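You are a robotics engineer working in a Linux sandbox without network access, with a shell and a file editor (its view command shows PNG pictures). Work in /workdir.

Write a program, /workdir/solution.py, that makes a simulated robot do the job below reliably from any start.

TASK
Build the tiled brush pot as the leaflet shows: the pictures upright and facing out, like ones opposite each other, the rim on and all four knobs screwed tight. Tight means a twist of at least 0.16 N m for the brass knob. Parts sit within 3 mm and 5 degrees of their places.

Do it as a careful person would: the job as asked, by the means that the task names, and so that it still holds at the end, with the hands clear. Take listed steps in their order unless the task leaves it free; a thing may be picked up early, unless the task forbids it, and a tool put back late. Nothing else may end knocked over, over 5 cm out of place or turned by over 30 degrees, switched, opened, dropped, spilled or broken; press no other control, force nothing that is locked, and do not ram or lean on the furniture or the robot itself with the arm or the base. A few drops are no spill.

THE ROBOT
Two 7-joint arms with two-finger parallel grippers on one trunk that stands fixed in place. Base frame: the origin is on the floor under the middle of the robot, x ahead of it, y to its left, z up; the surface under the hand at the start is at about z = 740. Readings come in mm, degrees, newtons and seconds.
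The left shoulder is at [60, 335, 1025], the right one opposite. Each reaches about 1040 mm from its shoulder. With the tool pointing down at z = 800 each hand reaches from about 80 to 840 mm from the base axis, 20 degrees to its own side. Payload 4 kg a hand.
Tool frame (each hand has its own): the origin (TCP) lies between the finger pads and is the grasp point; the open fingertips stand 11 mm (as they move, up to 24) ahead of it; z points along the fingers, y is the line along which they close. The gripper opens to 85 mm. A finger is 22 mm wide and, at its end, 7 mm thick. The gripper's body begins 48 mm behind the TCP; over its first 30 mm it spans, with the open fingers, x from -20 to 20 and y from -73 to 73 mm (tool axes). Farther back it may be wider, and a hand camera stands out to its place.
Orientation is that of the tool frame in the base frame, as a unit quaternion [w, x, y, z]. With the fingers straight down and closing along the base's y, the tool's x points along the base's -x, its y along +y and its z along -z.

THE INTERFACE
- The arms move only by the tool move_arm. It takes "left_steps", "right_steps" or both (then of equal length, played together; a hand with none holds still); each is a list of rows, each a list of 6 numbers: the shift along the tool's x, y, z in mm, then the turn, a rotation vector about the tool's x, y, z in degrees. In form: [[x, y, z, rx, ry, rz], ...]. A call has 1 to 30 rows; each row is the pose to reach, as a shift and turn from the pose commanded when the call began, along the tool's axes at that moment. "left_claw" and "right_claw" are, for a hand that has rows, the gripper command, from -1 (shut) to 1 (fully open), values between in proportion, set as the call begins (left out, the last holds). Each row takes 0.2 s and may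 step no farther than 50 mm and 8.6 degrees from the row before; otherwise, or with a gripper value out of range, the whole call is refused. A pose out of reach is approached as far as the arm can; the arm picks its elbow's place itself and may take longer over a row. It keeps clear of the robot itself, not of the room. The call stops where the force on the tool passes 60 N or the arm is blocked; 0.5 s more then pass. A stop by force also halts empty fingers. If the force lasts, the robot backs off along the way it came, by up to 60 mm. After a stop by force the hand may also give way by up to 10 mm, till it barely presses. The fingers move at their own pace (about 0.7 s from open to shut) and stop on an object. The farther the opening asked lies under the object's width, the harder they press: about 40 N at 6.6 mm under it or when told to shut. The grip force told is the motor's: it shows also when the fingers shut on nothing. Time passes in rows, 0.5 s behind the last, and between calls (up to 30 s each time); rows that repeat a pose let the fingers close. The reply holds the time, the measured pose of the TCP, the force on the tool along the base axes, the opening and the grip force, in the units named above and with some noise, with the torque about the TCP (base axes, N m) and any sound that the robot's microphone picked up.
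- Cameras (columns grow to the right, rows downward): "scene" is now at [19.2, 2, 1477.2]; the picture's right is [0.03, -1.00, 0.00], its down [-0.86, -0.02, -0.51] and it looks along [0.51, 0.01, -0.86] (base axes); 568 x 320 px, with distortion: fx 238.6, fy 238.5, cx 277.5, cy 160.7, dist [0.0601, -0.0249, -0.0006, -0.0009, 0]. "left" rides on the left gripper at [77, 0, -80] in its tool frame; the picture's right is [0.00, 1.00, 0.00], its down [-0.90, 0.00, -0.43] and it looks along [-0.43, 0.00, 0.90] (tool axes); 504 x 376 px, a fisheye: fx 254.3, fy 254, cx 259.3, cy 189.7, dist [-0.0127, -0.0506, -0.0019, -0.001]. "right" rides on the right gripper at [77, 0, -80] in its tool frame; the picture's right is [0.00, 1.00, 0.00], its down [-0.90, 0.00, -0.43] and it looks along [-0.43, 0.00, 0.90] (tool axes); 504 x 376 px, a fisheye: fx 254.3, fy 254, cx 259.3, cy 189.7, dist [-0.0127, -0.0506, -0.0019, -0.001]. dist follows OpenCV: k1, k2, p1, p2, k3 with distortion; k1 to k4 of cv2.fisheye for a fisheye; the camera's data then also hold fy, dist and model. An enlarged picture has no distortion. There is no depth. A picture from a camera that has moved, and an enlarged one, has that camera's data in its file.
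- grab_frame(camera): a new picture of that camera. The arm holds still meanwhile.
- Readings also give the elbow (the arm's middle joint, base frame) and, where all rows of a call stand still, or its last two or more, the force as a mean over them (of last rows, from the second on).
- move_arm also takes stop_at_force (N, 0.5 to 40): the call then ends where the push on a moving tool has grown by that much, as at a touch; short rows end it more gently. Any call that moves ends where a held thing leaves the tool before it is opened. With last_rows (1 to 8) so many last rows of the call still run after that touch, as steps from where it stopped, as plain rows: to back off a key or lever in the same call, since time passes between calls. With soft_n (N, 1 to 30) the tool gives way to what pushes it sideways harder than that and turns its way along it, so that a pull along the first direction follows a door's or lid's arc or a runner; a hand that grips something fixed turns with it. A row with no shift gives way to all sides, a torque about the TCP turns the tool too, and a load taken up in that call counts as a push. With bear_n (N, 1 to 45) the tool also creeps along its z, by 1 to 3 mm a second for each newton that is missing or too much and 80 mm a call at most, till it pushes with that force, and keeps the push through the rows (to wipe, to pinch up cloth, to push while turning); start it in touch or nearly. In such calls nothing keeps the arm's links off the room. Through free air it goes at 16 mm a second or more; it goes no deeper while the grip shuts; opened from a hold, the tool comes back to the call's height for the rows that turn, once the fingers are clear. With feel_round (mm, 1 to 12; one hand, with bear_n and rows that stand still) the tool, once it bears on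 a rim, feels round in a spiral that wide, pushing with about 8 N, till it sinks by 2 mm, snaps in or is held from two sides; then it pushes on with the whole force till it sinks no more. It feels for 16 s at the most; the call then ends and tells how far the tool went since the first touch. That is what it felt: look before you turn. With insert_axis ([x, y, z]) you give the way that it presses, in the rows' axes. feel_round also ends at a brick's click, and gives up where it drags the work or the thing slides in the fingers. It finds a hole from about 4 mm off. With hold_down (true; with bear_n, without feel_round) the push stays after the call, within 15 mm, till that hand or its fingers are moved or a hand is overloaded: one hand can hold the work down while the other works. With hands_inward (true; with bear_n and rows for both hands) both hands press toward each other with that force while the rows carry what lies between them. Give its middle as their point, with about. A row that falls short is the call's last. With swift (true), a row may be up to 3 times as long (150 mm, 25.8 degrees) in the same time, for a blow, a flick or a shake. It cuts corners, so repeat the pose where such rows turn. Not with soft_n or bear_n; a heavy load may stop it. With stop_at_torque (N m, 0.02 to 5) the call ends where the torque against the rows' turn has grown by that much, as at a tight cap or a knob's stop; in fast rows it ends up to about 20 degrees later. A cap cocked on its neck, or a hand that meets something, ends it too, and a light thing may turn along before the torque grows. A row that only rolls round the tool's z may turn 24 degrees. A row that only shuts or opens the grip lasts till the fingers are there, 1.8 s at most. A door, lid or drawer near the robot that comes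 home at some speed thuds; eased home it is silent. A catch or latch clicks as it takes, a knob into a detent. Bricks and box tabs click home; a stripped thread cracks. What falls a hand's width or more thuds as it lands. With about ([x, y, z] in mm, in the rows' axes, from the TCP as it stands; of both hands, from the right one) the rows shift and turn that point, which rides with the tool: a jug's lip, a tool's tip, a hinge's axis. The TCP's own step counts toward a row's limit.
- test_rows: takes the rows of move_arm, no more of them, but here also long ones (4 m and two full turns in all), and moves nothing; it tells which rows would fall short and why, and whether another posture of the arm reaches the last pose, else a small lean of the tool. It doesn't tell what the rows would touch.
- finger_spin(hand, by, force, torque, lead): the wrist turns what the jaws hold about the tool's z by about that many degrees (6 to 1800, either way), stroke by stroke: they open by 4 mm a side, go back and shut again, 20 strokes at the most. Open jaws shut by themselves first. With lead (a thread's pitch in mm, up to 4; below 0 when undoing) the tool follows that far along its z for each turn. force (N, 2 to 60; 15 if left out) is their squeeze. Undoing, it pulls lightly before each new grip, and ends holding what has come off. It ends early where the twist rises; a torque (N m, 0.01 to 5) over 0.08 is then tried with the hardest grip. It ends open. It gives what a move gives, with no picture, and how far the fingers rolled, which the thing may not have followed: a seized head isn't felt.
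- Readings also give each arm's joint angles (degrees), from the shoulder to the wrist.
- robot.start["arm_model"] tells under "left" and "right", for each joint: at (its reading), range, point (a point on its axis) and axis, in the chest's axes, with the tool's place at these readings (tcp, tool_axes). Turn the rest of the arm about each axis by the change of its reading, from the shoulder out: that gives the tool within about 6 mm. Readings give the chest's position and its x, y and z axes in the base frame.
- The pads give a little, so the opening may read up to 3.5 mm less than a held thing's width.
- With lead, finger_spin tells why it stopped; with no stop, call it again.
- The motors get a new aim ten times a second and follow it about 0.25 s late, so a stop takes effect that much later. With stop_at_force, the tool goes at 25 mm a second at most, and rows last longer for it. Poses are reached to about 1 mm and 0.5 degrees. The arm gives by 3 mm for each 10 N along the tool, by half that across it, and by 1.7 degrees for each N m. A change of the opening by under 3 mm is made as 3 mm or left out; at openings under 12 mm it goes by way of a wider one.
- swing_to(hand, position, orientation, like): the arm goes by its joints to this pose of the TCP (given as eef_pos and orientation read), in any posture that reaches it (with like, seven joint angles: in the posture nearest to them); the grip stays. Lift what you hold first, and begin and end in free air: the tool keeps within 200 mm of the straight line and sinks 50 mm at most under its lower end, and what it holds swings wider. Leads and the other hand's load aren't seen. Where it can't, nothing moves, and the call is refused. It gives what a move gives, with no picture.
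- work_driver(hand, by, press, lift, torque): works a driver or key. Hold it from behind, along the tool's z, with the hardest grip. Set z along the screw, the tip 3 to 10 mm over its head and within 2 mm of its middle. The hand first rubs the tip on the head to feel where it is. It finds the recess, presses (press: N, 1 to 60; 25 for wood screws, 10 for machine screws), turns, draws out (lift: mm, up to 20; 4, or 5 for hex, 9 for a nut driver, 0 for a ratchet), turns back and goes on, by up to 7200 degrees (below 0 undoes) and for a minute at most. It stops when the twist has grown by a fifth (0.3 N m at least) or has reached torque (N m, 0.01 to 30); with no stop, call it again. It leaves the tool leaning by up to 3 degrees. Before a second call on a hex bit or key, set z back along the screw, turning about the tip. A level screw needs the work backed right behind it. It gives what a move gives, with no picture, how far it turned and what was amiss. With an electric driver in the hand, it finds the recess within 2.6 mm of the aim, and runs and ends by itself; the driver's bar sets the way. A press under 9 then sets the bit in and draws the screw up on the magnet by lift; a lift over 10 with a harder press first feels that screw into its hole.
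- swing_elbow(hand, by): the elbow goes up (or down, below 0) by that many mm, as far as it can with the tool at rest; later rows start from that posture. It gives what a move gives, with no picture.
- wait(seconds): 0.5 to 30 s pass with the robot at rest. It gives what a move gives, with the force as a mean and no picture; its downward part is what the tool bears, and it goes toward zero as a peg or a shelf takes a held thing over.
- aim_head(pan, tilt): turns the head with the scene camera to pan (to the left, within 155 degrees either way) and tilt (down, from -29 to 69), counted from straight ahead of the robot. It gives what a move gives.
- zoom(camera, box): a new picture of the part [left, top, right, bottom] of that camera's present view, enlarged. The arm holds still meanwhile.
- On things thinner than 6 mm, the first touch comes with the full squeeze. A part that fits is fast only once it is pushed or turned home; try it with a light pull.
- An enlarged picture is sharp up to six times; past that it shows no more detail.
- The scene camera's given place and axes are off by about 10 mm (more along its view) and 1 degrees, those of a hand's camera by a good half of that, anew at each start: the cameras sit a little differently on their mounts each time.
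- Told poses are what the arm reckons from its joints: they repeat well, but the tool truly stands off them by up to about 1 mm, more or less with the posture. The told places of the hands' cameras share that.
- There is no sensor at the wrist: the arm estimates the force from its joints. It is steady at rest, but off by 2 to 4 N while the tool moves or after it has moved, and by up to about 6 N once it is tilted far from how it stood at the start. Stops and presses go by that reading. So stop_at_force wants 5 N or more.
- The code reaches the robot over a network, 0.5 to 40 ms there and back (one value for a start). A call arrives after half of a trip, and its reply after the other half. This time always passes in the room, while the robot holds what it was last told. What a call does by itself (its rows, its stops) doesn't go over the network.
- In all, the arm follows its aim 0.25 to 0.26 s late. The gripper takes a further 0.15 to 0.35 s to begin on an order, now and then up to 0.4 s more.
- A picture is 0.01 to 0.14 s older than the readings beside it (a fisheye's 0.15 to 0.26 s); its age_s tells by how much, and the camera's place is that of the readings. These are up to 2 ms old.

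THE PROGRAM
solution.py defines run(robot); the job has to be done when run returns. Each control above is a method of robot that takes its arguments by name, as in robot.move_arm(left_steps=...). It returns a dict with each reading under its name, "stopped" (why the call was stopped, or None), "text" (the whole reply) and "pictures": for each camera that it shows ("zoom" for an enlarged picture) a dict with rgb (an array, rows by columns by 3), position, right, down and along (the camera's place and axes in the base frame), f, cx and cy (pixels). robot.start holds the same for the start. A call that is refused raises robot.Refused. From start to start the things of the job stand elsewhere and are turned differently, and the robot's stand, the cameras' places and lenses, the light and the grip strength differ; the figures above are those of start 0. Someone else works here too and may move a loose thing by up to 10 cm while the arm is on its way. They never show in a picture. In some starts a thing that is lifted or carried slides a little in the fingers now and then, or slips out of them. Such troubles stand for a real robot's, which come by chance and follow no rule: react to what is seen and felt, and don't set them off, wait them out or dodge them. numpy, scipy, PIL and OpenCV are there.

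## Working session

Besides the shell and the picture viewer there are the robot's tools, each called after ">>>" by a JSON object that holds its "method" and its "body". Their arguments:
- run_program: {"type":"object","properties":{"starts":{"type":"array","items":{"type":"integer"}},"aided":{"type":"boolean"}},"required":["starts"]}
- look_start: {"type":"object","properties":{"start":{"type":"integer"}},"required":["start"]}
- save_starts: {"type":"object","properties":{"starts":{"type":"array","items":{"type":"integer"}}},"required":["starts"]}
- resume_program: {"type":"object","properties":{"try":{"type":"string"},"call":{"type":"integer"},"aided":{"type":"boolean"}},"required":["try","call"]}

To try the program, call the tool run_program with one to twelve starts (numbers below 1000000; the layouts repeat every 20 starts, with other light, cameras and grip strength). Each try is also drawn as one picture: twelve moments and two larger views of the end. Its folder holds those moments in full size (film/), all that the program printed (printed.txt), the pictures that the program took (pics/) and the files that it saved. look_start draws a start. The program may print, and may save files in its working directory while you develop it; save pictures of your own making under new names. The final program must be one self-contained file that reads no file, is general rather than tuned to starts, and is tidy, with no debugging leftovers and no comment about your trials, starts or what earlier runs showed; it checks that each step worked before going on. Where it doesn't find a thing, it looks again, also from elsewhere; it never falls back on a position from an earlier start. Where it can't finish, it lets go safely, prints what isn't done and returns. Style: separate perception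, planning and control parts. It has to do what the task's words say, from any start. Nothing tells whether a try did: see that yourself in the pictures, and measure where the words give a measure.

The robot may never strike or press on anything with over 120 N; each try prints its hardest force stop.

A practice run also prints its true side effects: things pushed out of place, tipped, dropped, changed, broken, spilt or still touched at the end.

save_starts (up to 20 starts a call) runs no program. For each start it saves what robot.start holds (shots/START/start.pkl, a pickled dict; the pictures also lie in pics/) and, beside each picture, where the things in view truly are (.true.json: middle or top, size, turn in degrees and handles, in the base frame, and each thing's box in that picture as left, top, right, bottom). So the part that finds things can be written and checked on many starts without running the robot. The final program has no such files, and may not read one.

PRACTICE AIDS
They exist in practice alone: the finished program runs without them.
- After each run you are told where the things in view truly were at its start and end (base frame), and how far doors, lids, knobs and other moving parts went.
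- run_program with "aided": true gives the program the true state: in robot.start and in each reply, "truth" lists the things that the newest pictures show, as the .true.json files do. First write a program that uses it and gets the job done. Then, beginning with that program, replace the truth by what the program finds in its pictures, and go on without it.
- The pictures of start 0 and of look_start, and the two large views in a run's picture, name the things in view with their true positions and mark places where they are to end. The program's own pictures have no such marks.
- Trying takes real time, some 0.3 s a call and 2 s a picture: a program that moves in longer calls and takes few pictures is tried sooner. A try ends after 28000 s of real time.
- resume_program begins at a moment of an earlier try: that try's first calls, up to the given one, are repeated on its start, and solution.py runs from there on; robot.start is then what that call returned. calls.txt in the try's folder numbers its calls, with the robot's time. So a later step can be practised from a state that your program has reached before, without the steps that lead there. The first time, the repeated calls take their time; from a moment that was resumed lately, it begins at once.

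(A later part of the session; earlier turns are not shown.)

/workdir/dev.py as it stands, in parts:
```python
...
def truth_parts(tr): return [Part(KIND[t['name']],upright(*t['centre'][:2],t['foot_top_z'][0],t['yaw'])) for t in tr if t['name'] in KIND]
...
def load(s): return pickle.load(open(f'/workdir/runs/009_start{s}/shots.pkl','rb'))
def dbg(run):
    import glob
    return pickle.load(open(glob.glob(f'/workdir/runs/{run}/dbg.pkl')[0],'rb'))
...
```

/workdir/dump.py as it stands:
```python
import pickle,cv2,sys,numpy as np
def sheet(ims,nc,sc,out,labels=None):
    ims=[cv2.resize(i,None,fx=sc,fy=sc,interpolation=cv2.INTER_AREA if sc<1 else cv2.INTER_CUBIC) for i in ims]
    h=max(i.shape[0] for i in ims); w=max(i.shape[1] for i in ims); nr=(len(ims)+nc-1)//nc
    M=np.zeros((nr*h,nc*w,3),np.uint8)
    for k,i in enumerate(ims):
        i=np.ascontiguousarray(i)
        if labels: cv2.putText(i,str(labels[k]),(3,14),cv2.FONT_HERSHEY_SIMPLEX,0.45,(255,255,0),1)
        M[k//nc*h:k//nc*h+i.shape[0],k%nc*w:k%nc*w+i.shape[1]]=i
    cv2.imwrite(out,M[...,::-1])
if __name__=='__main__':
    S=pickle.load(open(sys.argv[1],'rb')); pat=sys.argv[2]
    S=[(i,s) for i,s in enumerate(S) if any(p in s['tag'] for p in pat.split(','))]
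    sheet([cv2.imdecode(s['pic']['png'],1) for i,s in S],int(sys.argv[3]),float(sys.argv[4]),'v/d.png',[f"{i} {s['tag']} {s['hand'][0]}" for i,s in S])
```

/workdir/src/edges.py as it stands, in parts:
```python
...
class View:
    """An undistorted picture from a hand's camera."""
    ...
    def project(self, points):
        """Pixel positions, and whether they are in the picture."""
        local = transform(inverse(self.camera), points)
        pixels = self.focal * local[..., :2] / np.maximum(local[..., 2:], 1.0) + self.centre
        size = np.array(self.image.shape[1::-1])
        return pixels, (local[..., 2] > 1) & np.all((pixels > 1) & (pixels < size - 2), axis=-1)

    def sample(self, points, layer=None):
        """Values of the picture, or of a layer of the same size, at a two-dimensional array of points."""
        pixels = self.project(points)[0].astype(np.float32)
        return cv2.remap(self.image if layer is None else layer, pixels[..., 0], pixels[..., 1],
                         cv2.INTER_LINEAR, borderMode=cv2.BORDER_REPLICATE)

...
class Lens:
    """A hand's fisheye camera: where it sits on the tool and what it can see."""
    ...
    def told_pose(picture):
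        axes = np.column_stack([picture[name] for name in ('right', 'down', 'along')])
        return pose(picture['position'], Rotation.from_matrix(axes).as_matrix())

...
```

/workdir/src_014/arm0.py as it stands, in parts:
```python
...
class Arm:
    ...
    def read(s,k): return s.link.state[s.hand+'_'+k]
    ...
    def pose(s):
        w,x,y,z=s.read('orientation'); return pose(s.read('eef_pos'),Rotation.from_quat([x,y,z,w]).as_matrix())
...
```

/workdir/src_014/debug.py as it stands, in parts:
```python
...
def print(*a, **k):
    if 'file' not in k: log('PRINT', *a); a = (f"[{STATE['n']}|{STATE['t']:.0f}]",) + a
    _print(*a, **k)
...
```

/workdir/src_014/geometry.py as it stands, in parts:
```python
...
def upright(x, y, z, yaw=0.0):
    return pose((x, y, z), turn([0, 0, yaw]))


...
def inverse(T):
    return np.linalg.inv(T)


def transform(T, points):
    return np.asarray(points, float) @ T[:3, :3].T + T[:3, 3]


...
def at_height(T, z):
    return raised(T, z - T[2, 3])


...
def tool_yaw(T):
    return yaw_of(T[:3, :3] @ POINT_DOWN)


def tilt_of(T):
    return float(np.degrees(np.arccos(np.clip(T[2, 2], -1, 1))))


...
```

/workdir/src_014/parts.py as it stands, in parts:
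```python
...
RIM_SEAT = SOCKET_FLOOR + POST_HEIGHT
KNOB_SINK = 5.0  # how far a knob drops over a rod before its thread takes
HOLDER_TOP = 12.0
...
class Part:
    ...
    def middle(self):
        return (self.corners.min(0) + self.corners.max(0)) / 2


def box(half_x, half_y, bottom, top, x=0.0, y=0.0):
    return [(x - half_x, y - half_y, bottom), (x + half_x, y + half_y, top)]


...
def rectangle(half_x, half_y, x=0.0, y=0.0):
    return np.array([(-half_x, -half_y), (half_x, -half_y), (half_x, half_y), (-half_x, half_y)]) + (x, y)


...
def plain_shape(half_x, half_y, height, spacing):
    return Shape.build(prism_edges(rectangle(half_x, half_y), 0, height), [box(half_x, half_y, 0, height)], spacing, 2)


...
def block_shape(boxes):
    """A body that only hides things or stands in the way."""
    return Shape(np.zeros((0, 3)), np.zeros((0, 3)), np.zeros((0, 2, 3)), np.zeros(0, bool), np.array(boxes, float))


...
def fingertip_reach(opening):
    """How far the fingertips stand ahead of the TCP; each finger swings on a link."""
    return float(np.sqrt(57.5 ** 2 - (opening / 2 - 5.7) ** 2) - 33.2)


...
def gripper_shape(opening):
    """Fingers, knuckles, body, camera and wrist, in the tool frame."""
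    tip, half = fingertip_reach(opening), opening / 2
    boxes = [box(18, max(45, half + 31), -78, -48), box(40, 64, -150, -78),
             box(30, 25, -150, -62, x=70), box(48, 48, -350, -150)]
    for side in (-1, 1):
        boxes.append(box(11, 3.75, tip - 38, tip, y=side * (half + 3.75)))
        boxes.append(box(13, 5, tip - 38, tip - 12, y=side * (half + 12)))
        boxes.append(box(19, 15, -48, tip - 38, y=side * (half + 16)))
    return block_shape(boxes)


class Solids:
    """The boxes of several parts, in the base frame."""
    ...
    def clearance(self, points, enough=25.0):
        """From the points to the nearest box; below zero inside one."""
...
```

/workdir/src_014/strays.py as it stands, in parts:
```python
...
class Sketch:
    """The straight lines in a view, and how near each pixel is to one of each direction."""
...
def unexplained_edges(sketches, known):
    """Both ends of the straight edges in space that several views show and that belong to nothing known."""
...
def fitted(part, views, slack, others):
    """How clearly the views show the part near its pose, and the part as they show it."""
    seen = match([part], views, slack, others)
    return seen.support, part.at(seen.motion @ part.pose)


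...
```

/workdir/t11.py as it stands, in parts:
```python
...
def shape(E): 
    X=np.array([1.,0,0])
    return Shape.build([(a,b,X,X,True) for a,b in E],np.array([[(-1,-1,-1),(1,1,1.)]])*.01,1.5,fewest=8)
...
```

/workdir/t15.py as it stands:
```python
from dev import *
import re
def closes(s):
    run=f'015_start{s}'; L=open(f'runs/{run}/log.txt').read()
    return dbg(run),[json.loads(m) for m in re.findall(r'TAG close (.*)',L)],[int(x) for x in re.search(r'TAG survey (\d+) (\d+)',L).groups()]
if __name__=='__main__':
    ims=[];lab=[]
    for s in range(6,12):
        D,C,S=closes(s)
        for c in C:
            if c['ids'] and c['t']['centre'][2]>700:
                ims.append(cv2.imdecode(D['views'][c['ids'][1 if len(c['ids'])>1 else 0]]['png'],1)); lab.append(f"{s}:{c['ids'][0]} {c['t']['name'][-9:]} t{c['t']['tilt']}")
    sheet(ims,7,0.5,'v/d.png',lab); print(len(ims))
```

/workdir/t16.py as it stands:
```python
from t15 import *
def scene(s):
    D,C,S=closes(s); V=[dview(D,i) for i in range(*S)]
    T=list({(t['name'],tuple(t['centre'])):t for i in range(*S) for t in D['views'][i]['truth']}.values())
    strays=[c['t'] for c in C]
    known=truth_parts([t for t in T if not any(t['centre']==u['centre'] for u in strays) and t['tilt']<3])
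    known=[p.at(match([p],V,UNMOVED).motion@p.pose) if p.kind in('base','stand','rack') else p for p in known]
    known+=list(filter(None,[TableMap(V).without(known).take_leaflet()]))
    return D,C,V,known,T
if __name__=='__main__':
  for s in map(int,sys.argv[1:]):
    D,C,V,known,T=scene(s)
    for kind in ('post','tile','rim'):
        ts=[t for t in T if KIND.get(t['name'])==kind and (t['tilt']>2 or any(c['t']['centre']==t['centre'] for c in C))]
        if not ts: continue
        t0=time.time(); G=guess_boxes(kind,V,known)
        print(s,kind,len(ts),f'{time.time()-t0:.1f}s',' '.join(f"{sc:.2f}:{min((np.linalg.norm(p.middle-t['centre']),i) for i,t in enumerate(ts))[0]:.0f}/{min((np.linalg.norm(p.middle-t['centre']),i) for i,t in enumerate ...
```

```bash
cd /workdir && grep -B22 -m1 "PRINT.*fingers met" runs/016_start35/log.txt | sed -e 's/j \[[^]]*\]//' | cut -c1-220; echo; grep -B16 -m1 "PRINT" runs/016_start34/log.txt | sed -e 's/j \[[^]]*\]//' | cut -c1-200; grep "> pick" runs/016_start34/log.txt | tail -3; tail -12 runs/016_start34/log.txt | cut -c1-200
```

```text
[487|1111]   fit#186 follow_pot basex13 v90x1 s0.39 n859 d[-2.1 -2.5 -0.3] r[0. 0. 0.] vs truth [-1.5 -1.4  0.5] yaw 180.0
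[487|1111]   fit#187 follow_pot basex1 v90x1 s0.37 n164 d[-0.3  0.2  0.1] r[-0.  -0.   0.2] vs truth [-1.7 -1.2  0.6] yaw -179.8
[488|1111]   fit#188 locate knobx1 v91x1 s0.38 n115 d[ 0.5 -0.1 -0.9] r[-0.4  1.   4.1] vs truth [-1.  -1.  -0.4] yaw 155.3
[488|1111]   fit#189 locate knobx1 v91x1 s0.40 n115 d[ 0.2  0.7 -1.6] r[-1.6  0.1  4.2] vs truth [-0.8 -0.3 -2. ] yaw 159.6
[488|1111]   fit#190 locate knobx1 v91x1 s0.48 n110 d[-0.2 -0.2  0.8] r[ 0.6  0.1 -5. ] vs truth [-1.2 -1.2  0.4] yaw 140.3
[488|1111]   fit#191 locate knobx1 v91x1 s0.55 n103 d[-0.4 -0.4  1.3] r[ 1.2 -1.4  0.1] vs truth [-1.3 -1.4  0.9] yaw 165.4
[488|1111] < screw 
[488|1111] < do_step 
[488|1111] > do_step ('knob', None, [2])
[488|1111] > pick ('right', 'knob', array([431.5, -11.7, 739.2]), 2, 'tilt', 0)
[489|1117]       move_a r 21 {} [465.5 -13.7 951.7] F [ 0.8 -0.8  0.5] w 37.6  Mz -0.12  
[490|1121]       move_a r 21 {} [431.4 -11.7 951.9] F [-0.3  0.7 -0.1] w 37.6  Mz -0.08  
[491|1124]       move_a r 9 {} [431.5 -12.2 819.5] F [-0.3  0.9  1.2] w 37.6  Mz 0.07  
[492|1124]   fit#192 locate knobx1 v92x1 s0.38 n105 d[0.5 0.2 0. ] r[-0.   0.   0.3] vs truth [-1.  -1.5 -0.6] yaw 122.5
[492|1124]   fit#193 locate knobx1 v92x1 s0.46 n110 d[0.4 0.2 0.2] r[0.  0.  5.8] vs truth [-1.1 -1.4 -0.3] yaw 128.0
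[492|1124]   fit#194 locate knobx1 v92x1 s0.60 n112 d[-0.3  0.   0.5] r[-0.  -0.   5.4] vs truth [-1.4 -1.4  0.2] yaw 133.4
[492|1124]   fit#195 locate knobx1 v92x1 s0.45 n112 d[ 0. -0. -0.] r[ 0.   0.  -4.5] vs truth [-1.1 -1.5 -0.3] yaw 113.4
[492|1124]   fit#196 locate knobx1 v92x1 s0.60 n112 d[-0.3  0.   0.5] r[-0.  -0.  -3.5] vs truth [-1.4 -1.4  0.2] yaw 134.5
[493|1125]       move_a r 3 {} [431.2 -11.5 806.2] F [-1.9 -0.9  1.6] w 37.6  Mz -0.03  | knob [  1.8   1.5 -57.2] z740 y-122 t0 base[-94.0]
[494|1127]       move_a r 10 {'stop_at_force': 8.0} [432.3 -11.  785. ] F [-1.3  2.6  1.7] w 37.6  Mz -0.04 STOP | knob [  0.7   1.  -36. ] z740 y-122 t0 base[-94.0]
[495|1128]       move_a r 5 {'stop_at_force': 8.0} [432.3 -11.  784.8] F [-1.6  0.5  1.2] w 37.6  Mz -0.02 STOP | knob [  0.7   1.  -35.8] z740 y-122 t0 base[-94.0]
[496|1129]       move_a r 3 {} [431.  -12.3 820.7] F [-1.4  0.7  0.7] w 37.6  Mz -0.05  
[496|1129] PRINT Looking again: the fingers met something on the way to the knob.

[13|20]       move_a r 9 {} [ 451.  -380.4 1084.4] F [ 1.2 -1.3  0.4] w 85.2  Mz -0.05  
[15|22]       move_a r 8 {} [ 619.5 -329.  1085.6] F [ 0.2 -0.4 -0.4] w 85.2  Mz -0.09  
[17|24]       move_a r 10 {} [ 600.1  -60.2 1084.5] F [ 1.8  0.4 -0.5] w 85.2  Mz -0.07  
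[19|26]       move_a r 7 {} [ 440.1  -60.4 1084.5] F [1.1 0.6 1. ] w 85.2  Mz -0.15  
[20|26] > calibrate 
[21|31]       move_a r 6 {} [ 558.1   62.5 1085.5] F [ 1.2  0.2 -1. ] w 85.2  Mz -0.01  
[22|34]       move_a r 10 {} [558.6  62.9 944.1] F [0.4 1.8 1.3] w 85.2  Mz -0.01  
[23|34]   fit#0 calibrate basex1 v8x1 s0.47 n371 d[ 3.4 -8.5  3. ] r[-0.6  0.4  0.3] vs truth [ -3.6 -13.5   3.5] yaw -179.7
[24|37]       move_a r 14 {} [532.2  80.4 945.3] F [2.3 0.9 0.7] w 85.2  Mz 0.0  
[25|37]   fit#1 calibrate basex1 v9x1 s0.43 n403 d[-8.9  6.7  2.8] r[0.4 0.8 0.2] vs truth [-15.9   1.7   3.3] yaw -179.8
[26|41]       move_a r 15 {} [562.1  72.6 944.9] F [0.5 0.3 0. ] w 85.2  Mz 0.11  
[27|41]   fit#2 calibrate basex1 v10x1 s0.22 n329 d[ 1.6 14.5  2.7] r[0.1 0.4 0.7] vs truth [-5.4  9.5  3.2] yaw -179.3
[28|44]       move_a r 15 {} [540.3  61.1 945. ] F [ 2.6 -0.1 -0.6] w 85.2  Mz -0.04  
[29|44]   fit#3 calibrate basex1 v11x1 s0.19 n371 d[14.5 13.7  0.7] r[ 1.4 -0.5  0.5] vs truth [7.5 8.7 1.2] yaw -179.5
[30|48]       move_a r 12 {} [537.2  34.4 945.4] F [ 1.3  0.3 -0.8] w 85.2  Mz -0.02  
[31|48]   fit#4 calibrate basex1 v12x1 s0.54 n408 d[17.2 -4.5  1.6] r[-0.6 -0.3  0.1] vs truth [10.2 -9.5  2.1] yaw -179.9
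[31|48] PRINT Looking again: the base of the pot is not where it was.
[322|520] > pick ('left', 'knob', array([ 657.8, -138. ,  739.9]), 1, 'tilt', 15)
[379|745] > pick ('right', 'knob', array([ 558.5, -371.4,  739.7]), 0, 'tilt', 0)
[441|970] > pick ('right', 'knob', array([446.2,  22.6, 739.7]), 2, 'tilt', 15)
[517|1254]       move_a r 10 {} [ 599.   -59.4 1084.3] F [2.1 1.5 0.3] w 37.5 j [ 20  46 -22  30  16 104 154] Mz -0.13  
[519|1256]       move_a r 7 {} [ 439.2  -60.8 1083.7] F [ 2.1  1.1 -0.3] w 37.5 j [ 17  23 -29  72  11  86 151] Mz -0.04  
[520|1256]   fit#183 follow_pot basex13 v96x8 s0.34 n5071 d[-0.5  0.4  0. ] r[ 0.   0.  -0.2] 
[520|1256]   fit#184 follow_pot basex13 v96x8 s0.34 n5065 d[-0.5  0.4  0. ] r[ 0.   0.  -0.3] 
[520|1256]   fit#185 follow_pot basex1 v96x8 s0.42 n937 d[-0.3  0.4  0.5] r[0.  0.  0.2] 
[520|1256]   fit#186 take_stock standx1 v96x8 s0.46 n1092 d[-0.9  0.1  0.1] r[-0.   0.  -0.4] 
[520|1256]   fit#187 take_stock rackx1 v96x8 s0.53 n1055 d[0.7 0.4 0. ] r[ 0. -0.  0.] 
[520|1256]   fit#188 take_stock knobx1 v96x8 s0.60 n571 d[ 1.5  0.3 -0.1] r[ 0.   0.  -0.1] 
[520|1256] < take_stock 
[520|1256] > do_step ('knob', None, [3])
[520|1256] PRINT Looking again: no knob can be brought to the pot.
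[521|1266]       move_a r 13 {} [ 328.5 -520.8 1083.9] F [ 0.6  1.3 -0.3] w 37.5 j [-29   2   6  97   0  80 146] Mz -0.04  
```

```bash
cd /workdir && cat > t21.py <<'EOF'
from dev import *
D=dbg('016_start35'); v=D['views'][92]; tool=at_height(v['tool'],784.8); tool[:2,3]=(432.3,-11)
print(tool_yaw(tool),tilt_of(tool))
P=truth_parts(D['views'][91]['truth']+v['truth'])
inv=inverse(tool)
for p in P:
    q=transform(inv@p.pose,p.shape.skin)
    if np.linalg.norm(q[:,:2],axis=1).min()<130:
        i=np.argmin(q[:,2]+0.3*np.linalg.norm(q[:,:2],axis=1)); print(p.kind,p.pose[:3,3],'top pt in tool',q[i],'clear',Solids([p]).clearance(transform(tool,gripper_shape(38).skin)))
EOF
python t21.py; ls runs/016_start35/film; sed -n 490,497p runs/016_start35/calls.txt
```

```text
0.0 179.67588699048585
base [547.  27. 740.] top pt in tool [-64.34  -1.89 -94.45] clear 24.47837920731009
post [505.  75. 752.] top pt in tool [-59.52  74.89 -72.74] clear 22.96280037726441
post [499. -15. 752.] top pt in tool [-54.53  -3.67 -72.4 ] clear 15.723668843276549
tile [550.  71. 757.] top pt in tool [-80.02  80.87 -71.34] clear 25.0
tile [502.  31. 757.] top pt in tool [-63.38   4.8  -70.97] clear 24.8767975203519
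tile [543. -17. 757.] top pt in tool [-73.26  -3.68 -70.98] clear 25.0
rim [547.  27. 857.] top pt in tool [-51.37  -3.04 -84.39] clear 10.878555382103318
knob [433. -10. 740.] top pt in tool [ 3.33  0.15 26.31] clear 11.209642720393719
knob [499. -15. 869.] top pt in tool [ -63.04   -7.14 -102.93] clear 17.134742268007063
base [547.  27. 740.] top pt in tool [-64.34  -1.89 -94.45] clear 24.47837920731009
post [505.  75. 752.] top pt in tool [-59.52  74.89 -72.74] clear 22.96280037726441
post [499. -15. 752.] top pt in tool [-54.53  -3.67 -72.4 ] clear 15.723668843276549
tile [550.  71. 757.] top pt in tool [-80.02  80.87 -71.34] clear 25.0
tile [502.  31. 757.] top pt in tool [-63.38   4.8  -70.97] clear 24.8767975203519
tile [543. -17. 757.] top pt in tool [-73.26  -3.68 -70.98] clear 25.0
rim [547.  27. 857.] top pt in tool [-51.37  -3.04 -84.39] clear 10.878555382103318
knob [433. -10. 740.] top pt in tool [ 3.33  0.15 26.31] clear 11.209642720393719
knob [499. -15. 869.] top pt in tool [ -63.04   -7.14 -102.93] clear 17.134742268007063
00_0s.png
01_39s.png
02_90s.png
03_134s.png
04_192s.png
05_267s.png
06_414s.png
07_574s.png
08_719s.png
09_843s.png
10_1049s.png
11_1177s.png
490 1121.4 s move_arm
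491 1123.7 s move_arm
492 1123.7 s zoom
493 1125.0 s move_arm
494 1127.0 s move_arm
495 1128.2 s move_arm
496 1129.3 s move_arm
497 1131.4 s move_arm
```

View /workdir/runs/016_start35/film.png

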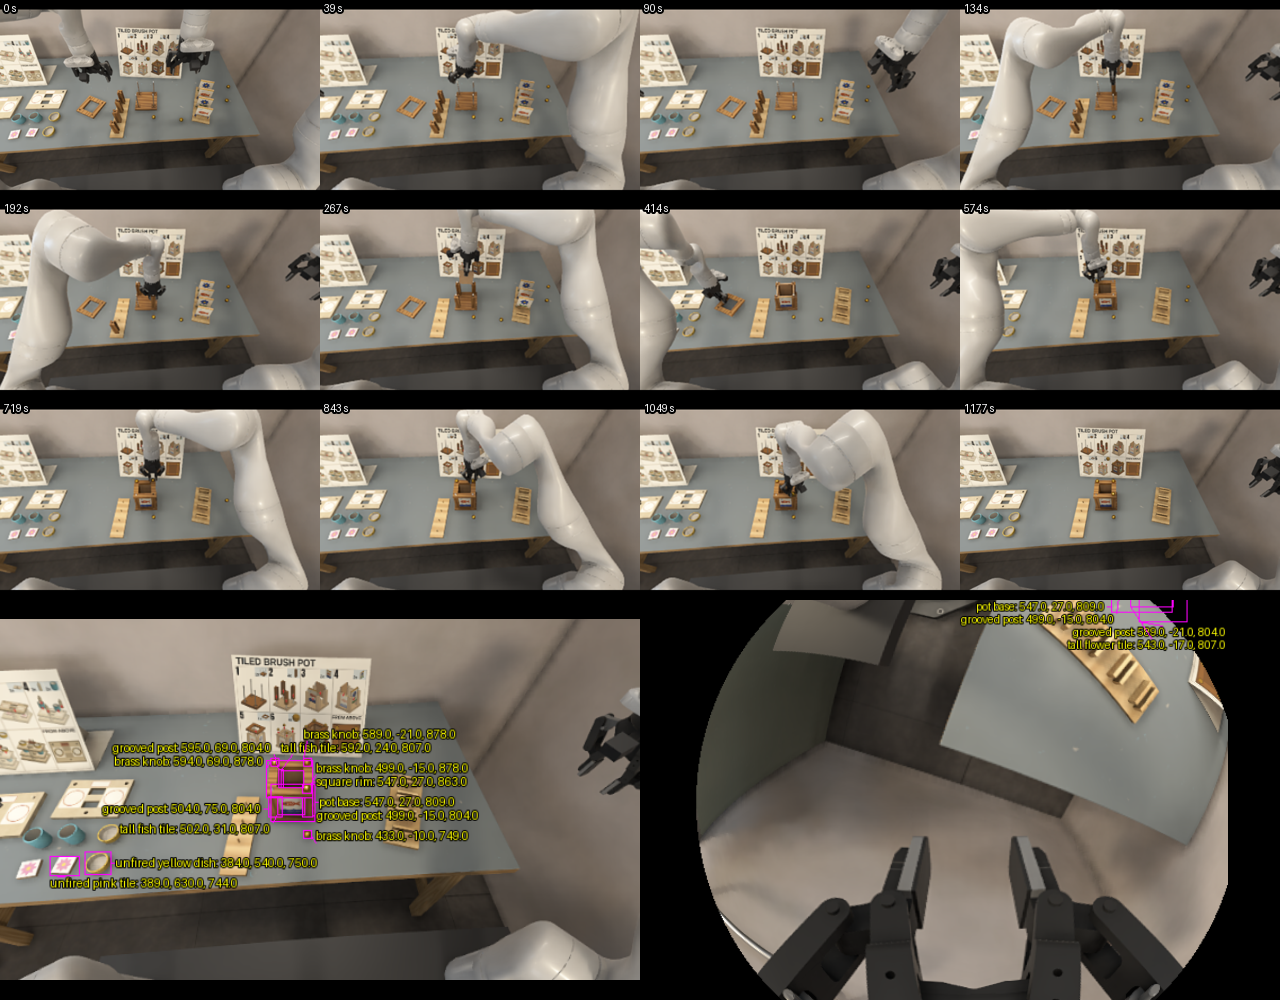

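```bash
cd /workdir && cat > solution.py <<'EOF'
import numpy as np, pickle
from scipy.spatial.transform import Rotation
def run(robot):
    out=[]
    robot.swing_to(hand='left', position=[400,560,1085], orientation=[0,-0.574,0.819,0])
    z=np.array([0,1.,0]); x=np.array([0.657,0,0.754]); x/=np.linalg.norm(x)
    for k in range(2):
        R=np.c_[x,np.cross(z,x),z]; q=Rotation.from_matrix(R).as_quat()
        r=robot.swing_to(hand='right', position=[450,110,1100], orientation=[float(q[3]),*map(float,q[:3])])
        r=robot.move_arm(right_steps=[[0]*6]*3, right_claw=-0.1)
        p=robot.zoom(camera='scene', box=[205,35,385,185])['pictures']['zoom']
        out.append((r['right_eef_pos'],r['right_orientation'],p))
        x=np.cross(z,x)
    pickle.dump(out,open('g.pkl','wb'))
EOF
cat > t22.py <<'EOF'
from dev import *
ims=[]
for p,q,pic in pickle.load(open(f'runs/{sys.argv[1]}/g.pkl','rb')):
    tool=pose(p,Rotation.from_quat([*q[1:],q[0]]).as_matrix())
    v=View(pic['rgb'].astype(np.float32),Lens.told_pose(pic),pic['f'],np.array([pic['cx'],pic['cy']]),[])
    sight=tool[:3,:3].T@(v.eye-tool[:3,3]); ax=0 if abs(sight[1])>abs(sight[0]) else 1
    Z,U=np.meshgrid(np.arange(-300,40,.35),np.arange(-120,120,.35)); P=np.zeros(Z.shape+(3,)); P[...,2]=Z; P[...,ax]=U
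    im=np.ascontiguousarray((255*(v.sample(transform(tool,P))/255)**.6).clip(0,255).astype(np.uint8))
    f=lambda z,u:(int((z+300)/.35),int((u+120)/.35))
    for lo,hi in gripper_shape(38).boxes: cv2.rectangle(im,f(lo[2],lo[ax]),f(hi[2],hi[ax]),(0,255,0),1)
    ims.append(im)
cv2.imwrite('v/d.png',np.vstack(ims)[...,::-1])
EOF
```

```text
(no output)
```

>>> {"method": "run_program", "body": {"starts": [35], "aided": true}}

```text
start 35: the program ran to its end; ended at 17 s after 7 calls; force stops 0; side effects: none; picture: runs/020_start35/film.png
truly, at the start (base frame, mm): pot base middle [547.0, 28.0, 809.0], turned -94.0 degrees; grooved post middle [357.0, 187.0, 804.0], turned -96.0 degrees; tall fish tile middle [413.0, -276.0, 802.0], turned -108.0 degrees; grooved post middle [419.0, 180.0, 804.0], turned -6.0 degrees; tall flower tile middle [472.0, -295.0, 802.0], turned -108.0 degrees; grooved post middle [481.0, 174.0, 804.0], turned -96.0 degrees; tall fish tile middle [531.0, -314.0, 802.0], turned -108.0 degrees; grooved post middle [542.0, 168.0, 804.0], turned 174.0 degrees; tall flower tile middle [590.0, -334.0, 802.0], turned -108.0 degrees; square rim middle [530.0, 354.0, 746.0], turned -28.0 degrees; brass knob middle [433.0, -10.0, 749.0], turned -122.0 degrees; brass knob middle [516.0, -457.0, 749.0], turned -132.0 degrees; brass knob middle [405.0, -164.0, 749.0], turned 29.0 degrees; brass knob middle [622.0, -502.0, 749.0], turned -146.0 degrees; peg stand middle [450.0, 177.0, 757.0], turned -96.0 degrees; tile rack middle [501.0, -305.0, 759.0], turned -108.0 degrees
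truly, at the end (base frame, mm): pot base middle [547.0, 28.0, 809.0], turned -94.0 degrees; grooved post middle [357.0, 187.0, 804.0], turned -96.0 degrees; tall fish tile middle [413.0, -276.0, 802.0], turned -108.0 degrees; grooved post middle [419.0, 180.0, 804.0], turned -6.0 degrees; tall flower tile middle [472.0, -295.0, 802.0], turned -108.0 degrees; grooved post middle [481.0, 174.0, 804.0], turned -96.0 degrees; tall fish tile middle [531.0, -314.0, 802.0], turned -108.0 degrees; grooved post middle [542.0, 168.0, 804.0], turned 174.0 degrees; tall flower tile middle [590.0, -334.0, 802.0], turned -108.0 degrees; square rim middle [530.0, 354.0, 746.0], turned -28.0 degrees; brass knob middle [433.0, -10.0, 749.0], turned -122.0 degrees; brass knob middle [516.0, -457.0, 749.0], turned -132.0 degrees; brass knob middle [405.0, -164.0, 749.0], turned 29.0 degrees; brass knob middle [622.0, -502.0, 749.0], turned -146.0 degrees; unfired yellow dish middle [384.0, 540.0, 750.0], turned -83.0 degrees; unfired teal cup middle [469.0, 630.0, 762.0], turned -95.0 degrees
```

```bash
cd /workdir && python t22.py 020_start35
```

```text
(no output)
```

View /workdir/v/d.png

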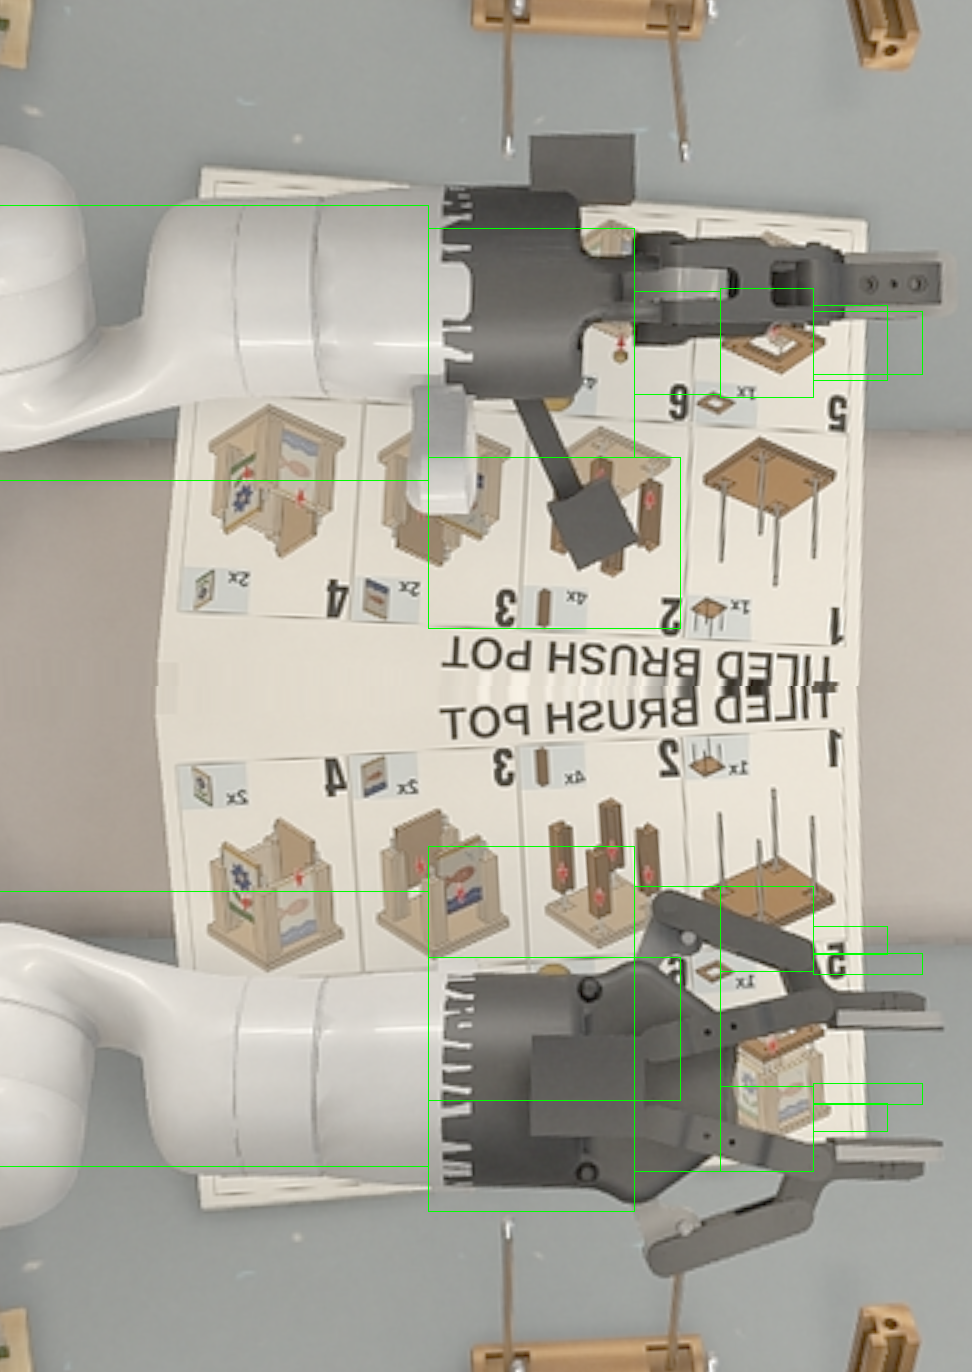

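```bash
cd /workdir && cat > ed.py <<'EOF'
def sub(path, old, new, count=1):
    s=open(path).read(); assert old in s, (path, old[:70]); open(path,'w').write(s.replace(old,new,count))
def between(path, start, end, new):
    s=open(path).read(); a=s.index(start); b=s.index(end,a) if end else len(s); open(path,'w').write(s[:a]+new+s[b:])
EOF
python - <<'EOF'
from ed import *
between('src/parts.py','    """Fingers, knuckles, body','    return block_shape(boxes)\n\n\nclass Solids','''    """Fingers, knuckles, body, cameras and wrist, in the tool frame."""
    tip, half = fingertip_reach(opening), opening / 2
    boxes = [box(19, 72, -92, -48), box(39, 42, -150, -92), box(13, 17, -123, -84, x=-40),
             box(30, 18, -130, -76, x=70), box(22, 40, -168, -140, x=58), box(46, 46, -350, -150)]
    for side in (-1, 1):
        boxes.append(box(11, 3.75, tip - 38, tip, y=side * (half + 3.75)))
        boxes.append(box(13, 5, tip - 38, tip - 12, y=side * (half + 12)))
        boxes.append(box(19, 16, -48, tip - 38, y=side * (half + 17)))
''')
sub('src/parts.py','KNOB_SINK = 5.0','KNOB_SINK = 4.0')
EOF
cat > solution.py <<'EOF'
import numpy as np
def run(robot):
    for rows in ([[0,0,100,0,0,0],[0,0,100,0,40,0]], [[0,0,100,0,0,0],[-900,0,100,0,0,0],[0,0,100,0,0,0]], [[0,0,0,0,0,-90],[0,0,0,0,0,179],[0,0,0,0,0,90]],[[0,300,0,0,0,0],[0,400,0,0,0,0]]):
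        r=robot.test_rows(right_steps=rows); print({k:v for k,v in r.items() if not k.startswith(('left_','right_'))})
EOF
cat > t23.py <<'EOF'
from t16 import *
for s,i0 in ((7,61),(7,64),(9,56)):
    D,C,V,known,T=scene(s); c=[c for c in C if c['ids'] and c['ids'][0]==i0][0]; t=c['t']; print(s,t)
    S=[Sketch(v) for v in V]; E=unexplained_edges(S,known)
    print(len(E),[(i,e.round().tolist()) for i,e in enumerate(E) if np.linalg.norm(e.mean(0)[:2]-t['centre'][:2])<25])
    p=Part('post',upright(*t['centre'][:2],t['foot_top_z'][0],t['yaw']),plain_shape(12,12,105,4.))
    print('support',fitted(p,V,ANY_POSE,known)[0],'px',[round(float(np.linalg.norm(np.diff(v.project(transform(p.pose,[(0,0,0),(0,0,105)]))[0],axis=0)))) for v in V if v.project(p.middle[None])[1][0]])
EOF
python t23.py
```

```text
7 {'name': 'grooved post', 'centre': [565.0, 64.0, 792.0], 'size': [24.0, 24.0, 105.0], 'yaw': 169.0, 'tilt': 0, 'foot_top_z': [740.0, 845.0]}
120 []
support 0.5037485907609673 px [67, 64, 9, 31, 25, 32]
7 {'name': 'grooved post', 'centre': [485.0, 114.0, 792.0], 'size': [24.0, 24.0, 105.0], 'yaw': -104.0, 'tilt': 0, 'foot_top_z': [740.0, 845.0]}
120 []
support 0.4075516279502115 px [58, 66, 15, 22, 40, 33]
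9 {'name': 'grooved post', 'centre': [495.0, -63.0, 809.0], 'size': [24.0, 24.0, 105.0], 'yaw': -64.0, 'tilt': 0, 'foot_top_z': [757.0, 862.0]}
120 []
support 0.2972374514957514 px [31, 32, 76, 86, 7, 24]
```

>>> {"method": "run_program", "body": {"starts": [35], "aided": true}}

```text
start 35: the program ran to its end; ended at 0 s after 4 calls; force stops 0; side effects: none; picture: runs/021_start35/film.png
truly, at the start (base frame, mm): pot base middle [547.0, 28.0, 809.0], turned -94.0 degrees; grooved post middle [357.0, 187.0, 804.0], turned -96.0 degrees; tall fish tile middle [413.0, -276.0, 802.0], turned -108.0 degrees; grooved post middle [419.0, 180.0, 804.0], turned -6.0 degrees; tall flower tile middle [472.0, -295.0, 802.0], turned -108.0 degrees; grooved post middle [481.0, 174.0, 804.0], turned -96.0 degrees; tall fish tile middle [531.0, -314.0, 802.0], turned -108.0 degrees; grooved post middle [542.0, 168.0, 804.0], turned 174.0 degrees; tall flower tile middle [590.0, -334.0, 802.0], turned -108.0 degrees; square rim middle [530.0, 354.0, 746.0], turned -28.0 degrees; brass knob middle [433.0, -10.0, 749.0], turned -122.0 degrees; brass knob middle [516.0, -457.0, 749.0], turned -132.0 degrees; brass knob middle [405.0, -164.0, 749.0], turned 29.0 degrees; brass knob middle [622.0, -502.0, 749.0], turned -146.0 degrees; peg stand middle [450.0, 177.0, 757.0], turned -96.0 degrees; tile rack middle [501.0, -305.0, 759.0], turned -108.0 degrees
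truly, at the end (base frame, mm): pot base middle [547.0, 28.0, 809.0], turned -94.0 degrees; grooved post middle [357.0, 187.0, 804.0], turned -96.0 degrees; tall fish tile middle [413.0, -276.0, 802.0], turned -108.0 degrees; grooved post middle [419.0, 180.0, 804.0], turned -6.0 degrees; tall flower tile middle [472.0, -295.0, 802.0], turned -108.0 degrees; grooved post middle [481.0, 174.0, 804.0], turned -96.0 degrees; tall fish tile middle [531.0, -314.0, 802.0], turned -108.0 degrees; grooved post middle [542.0, 168.0, 804.0], turned 174.0 degrees; tall flower tile middle [590.0, -334.0, 802.0], turned -108.0 degrees; square rim middle [530.0, 354.0, 746.0], turned -28.0 degrees; brass knob middle [433.0, -10.0, 749.0], turned -122.0 degrees; brass knob middle [516.0, -457.0, 749.0], turned -132.0 degrees; brass knob middle [405.0, -164.0, 749.0], turned 29.0 degrees; brass knob middle [622.0, -502.0, 749.0], turned -146.0 degrees; peg stand middle [450.0, 177.0, 757.0], turned -96.0 degrees; tile rack middle [501.0, -305.0, 759.0], turned -108.0 degrees
uld meet the other arm; short by 5.0 mm and 0.0 degrees; no clear posture reaches the last pose from here; it does with the tool turned by [21.0, -21.0, 0.0] degrees about the base axes)', 'truth': [{'name': 'pot base', 'centre': [547.0, 28.0, 809.0], 'size': [130.0, 130.0, 139.0], 'yaw': -94.0, 'tilt': 0, 'foot_top_z': [740.0, 879.0]}, {'name': 'grooved post', 'centre': [357.0, 187.0, 804.0], 'size': [24.0, 24.0, 105.0], 'yaw': -96.0, 'tilt': 0, 'foot_top_z': [752.0, 857.0]}, {'name': 'tall fish tile', 'centre': [413.0, -276.0, 802.0], 'size': [75.0, 7.0, 99.0], 'yaw': -108.0, 'tilt': 0, 'foot_top_z': [752.0, 851.0]}, {'name': 'grooved post', 'centre': [419.0, 180.0, 804.0], 'size': [24.0, 24.0, 105.0], 'yaw':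 -6.0, 'tilt': 0, 'foot_top_z': [752.0, 857.0]}, {'name': 'tall flower tile', 'centre': [472.0, -295.0, 802.0], 'size': [75.0, 7.0, 99.0], 'yaw': -108.0, 'tilt': 0, 'foot_top_z': [752.0, 851.0]}, {'name': 'grooved post', 'centre': [481.0, 174.0, 804.0], 'size': [24.0, 24.0, 105.0], 'yaw': -96.0, 'tilt': 0, 'foot_top_z': [752.0, 857.0]}, {'name': 'tall fish tile', 'centre': [531.0, -314.0, 802.0], 'size': [75.0, 7.0, 99.0], 'yaw': -108.0, 'tilt': 0, 'foot_top_z': [752.0, 851.0]}, {'name': 'grooved post', 'centre': [542.0, 168.0, 804.0], 'size': [24.0, 24.0, 105.0], 'yaw': 174.0, 'tilt': 0, 'foot_top_z': [752.0, 857.0]}, {'name': 'tall flower tile', 'centre': [590.0, -334.0, 802.0], 'size': [75.0, 7.0, 99.0], 'yaw': -108.0, 'tilt': 0, 'foot_top_z': [752.0, 851.0]}, {'name': 'square rim', 'centre': [530.0, 354.0, 746.0], 'size': [120.0, 120.0, 12.0], 'yaw': -28.0, 'tilt': 0, 'foot_top_z': [740.0, 752.0]}, {'name': 'brass knob', 'centre': [433.0, -10.0, 749.0], 'size': [22.0, 22.0, 19.0], 'yaw': -122.0, 'tilt': 0, 'foot_top_z': [740.0, 759.0]}, {'name': 'brass knob', 'centre': [516.0, -457.0, 749.0], 'size': [22.0, 22.0, 19.0], 'yaw': -132.0, 'tilt': 0, 'foot_top_z': [740.0, 759.0]}, {'name': 'brass knob', 'centre': [405.0, -164.0, 749.0], 'size': [22.0, 22.0, 19.0], 'yaw': 29.0, 'tilt': 0, 'foot_top_z': [740.0, 759.0]}, {'name': 'brass knob', 'centre': [622.0, -502.0, 749.0], 'size': [22.0, 22.0, 19.0], 'yaw': -146.0, 'tilt': 0, 'foot_top_z': [740.0, 759.0]}, {'name': 'peg stand', 'centre': [450.0, 177.0, 757.0], 'size': [70.0, 250.0, 34.0], 'yaw': -96.0, 'tilt': 0, 'foot_top_z': [740.0, 774.0]}, {'name': 'tile rack', 'centre': [501.0, -305.0, 759.0], 'size': [95.0, 250.0, 38.0], 'yaw': -108.0, 'tilt': 0, 'foot_top_z': [740.0, 778.0]}], 'pictures': {}}
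```

```bash
cd /workdir && cut -c1-900 runs/021_start35/printed.txt
```

```text
{'stopped': None, 'text': 'every row is in reach', 'every row is in reach': '', 'truth': [{'name': 'pot base', 'centre': [547.0, 28.0, 809.0], 'size': [130.0, 130.0, 139.0], 'yaw': -94.0, 'tilt': 0, 'foot_top_z': [740.0, 879.0]}, {'name': 'grooved post', 'centre': [357.0, 187.0, 804.0], 'size': [24.0, 24.0, 105.0], 'yaw': -96.0, 'tilt': 0, 'foot_top_z': [752.0, 857.0]}, {'name': 'tall fish tile', 'centre': [413.0, -276.0, 802.0], 'size': [75.0, 7.0, 99.0], 'yaw': -108.0, 'tilt': 0, 'foot_top_z': [752.0, 851.0]}, {'name': 'grooved post', 'centre': [419.0, 180.0, 804.0], 'size': [24.0, 24.0, 105.0], 'yaw': -6.0, 'tilt': 0, 'foot_top_z': [752.0, 857.0]}, {'name': 'tall flower tile', 'centre': [472.0, -295.0, 802.0], 'size': [75.0, 7.0, 99.0], 'yaw': -108.0, 'tilt': 0, 'foot_top_z': [752.0, 851.0]}, {'name': 'grooved post', 'centre': [481.0, 174.0, 804.0], 'size': [24.0, 24.0, 105.0], 'yaw':
{'stopped': None, 'text': 'right hand would fall short: row 2, 3 (row 2: joint 4 at its end (1 is at the shoulder); short by 621.0 mm and 0.0 degrees; another posture of the arm reaches the last pose)', 'right hand would fall short': 'row 2, 3 (row 2: joint 4 at its end (1 is at the shoulder); short by 621.0 mm and 0.0 degrees; another posture of the arm reaches the last pose)', 'truth': [{'name': 'pot base', 'centre': [547.0, 28.0, 809.0], 'size': [130.0, 130.0, 139.0], 'yaw': -94.0, 'tilt': 0, 'foot_top_z': [740.0, 879.0]}, {'name': 'grooved post', 'centre': [357.0, 187.0, 804.0], 'size': [24.0, 24.0, 105.0], 'yaw': -96.0, 'tilt': 0, 'foot_top_z': [752.0, 857.0]}, {'name': 'tall fish tile', 'centre': [413.0, -276.0, 802.0], 'size': [75.0, 7.0, 99.0], 'yaw': -108.0, 'tilt': 0, 'foot_top_z': [752.0, 851.0]},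 {'name': 'grooved post', 'centre': [419.0, 180.0, 804.0], 'size': [24.0, 24.0, 1
{'stopped': None, 'text': 'right hand would fall short: row 1, 2 (row 1: joint 6, 7 at its end (1 is at the shoulder); short by 2.0 mm and 11.0 degrees; another posture of the arm reaches the last pose)', 'right hand would fall short': 'row 1, 2 (row 1: joint 6, 7 at its end (1 is at the shoulder); short by 2.0 mm and 11.0 degrees; another posture of the arm reaches the last pose)', 'truth': [{'name': 'pot base', 'centre': [547.0, 28.0, 809.0], 'size': [130.0, 130.0, 139.0], 'yaw': -94.0, 'tilt': 0, 'foot_top_z': [740.0, 879.0]}, {'name': 'grooved post', 'centre': [357.0, 187.0, 804.0], 'size': [24.0, 24.0, 105.0], 'yaw': -96.0, 'tilt': 0, 'foot_top_z': [752.0, 857.0]}, {'name': 'tall fish tile', 'centre': [413.0, -276.0, 802.0], 'size': [75.0, 7.0, 99.0], 'yaw': -108.0, 'tilt': 0, 'foot_top_z': [752.0, 851.0]}, {'name': 'grooved post', 'centre': [419.0, 180.0, 804.0], 'size': [24.0, 24.
{'stopped': None, 'text': 'right hand would fall short: row 1, 2 (row 1: the arm would meet the other arm; short by 5.0 mm and 0.0 degrees; no clear posture reaches the last pose from here; it does with the tool turned by [21.0, -21.0, 0.0] degrees about the base axes)', 'right hand would fall short': 'row 1, 2 (row 1: the arm would meet the other arm; short by 5.0 mm and 0.0 degrees; no clear posture reaches the last pose from here; it does with the tool turned by [21.0, -21.0, 0.0] degrees about the base axes)', 'truth': [{'name': 'pot base', 'centre': [547.0, 28.0, 809.0], 'size': [130.0, 130.0, 139.0], 'yaw': -94.0, 'tilt': 0, 'foot_top_z': [740.0, 879.0]}, {'name': 'grooved post', 'centre': [357.0, 187.0, 804.0], 'size': [24.0, 24.0, 105.0], 'yaw': -96.0, 'tilt': 0, 'foot_top_z': [752.0, 857.0]}, {'name':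 'tall fish tile', 'centre': [413.0, -276.0, 802.0], 'size': [75.0, 7.0, 99.0],
```

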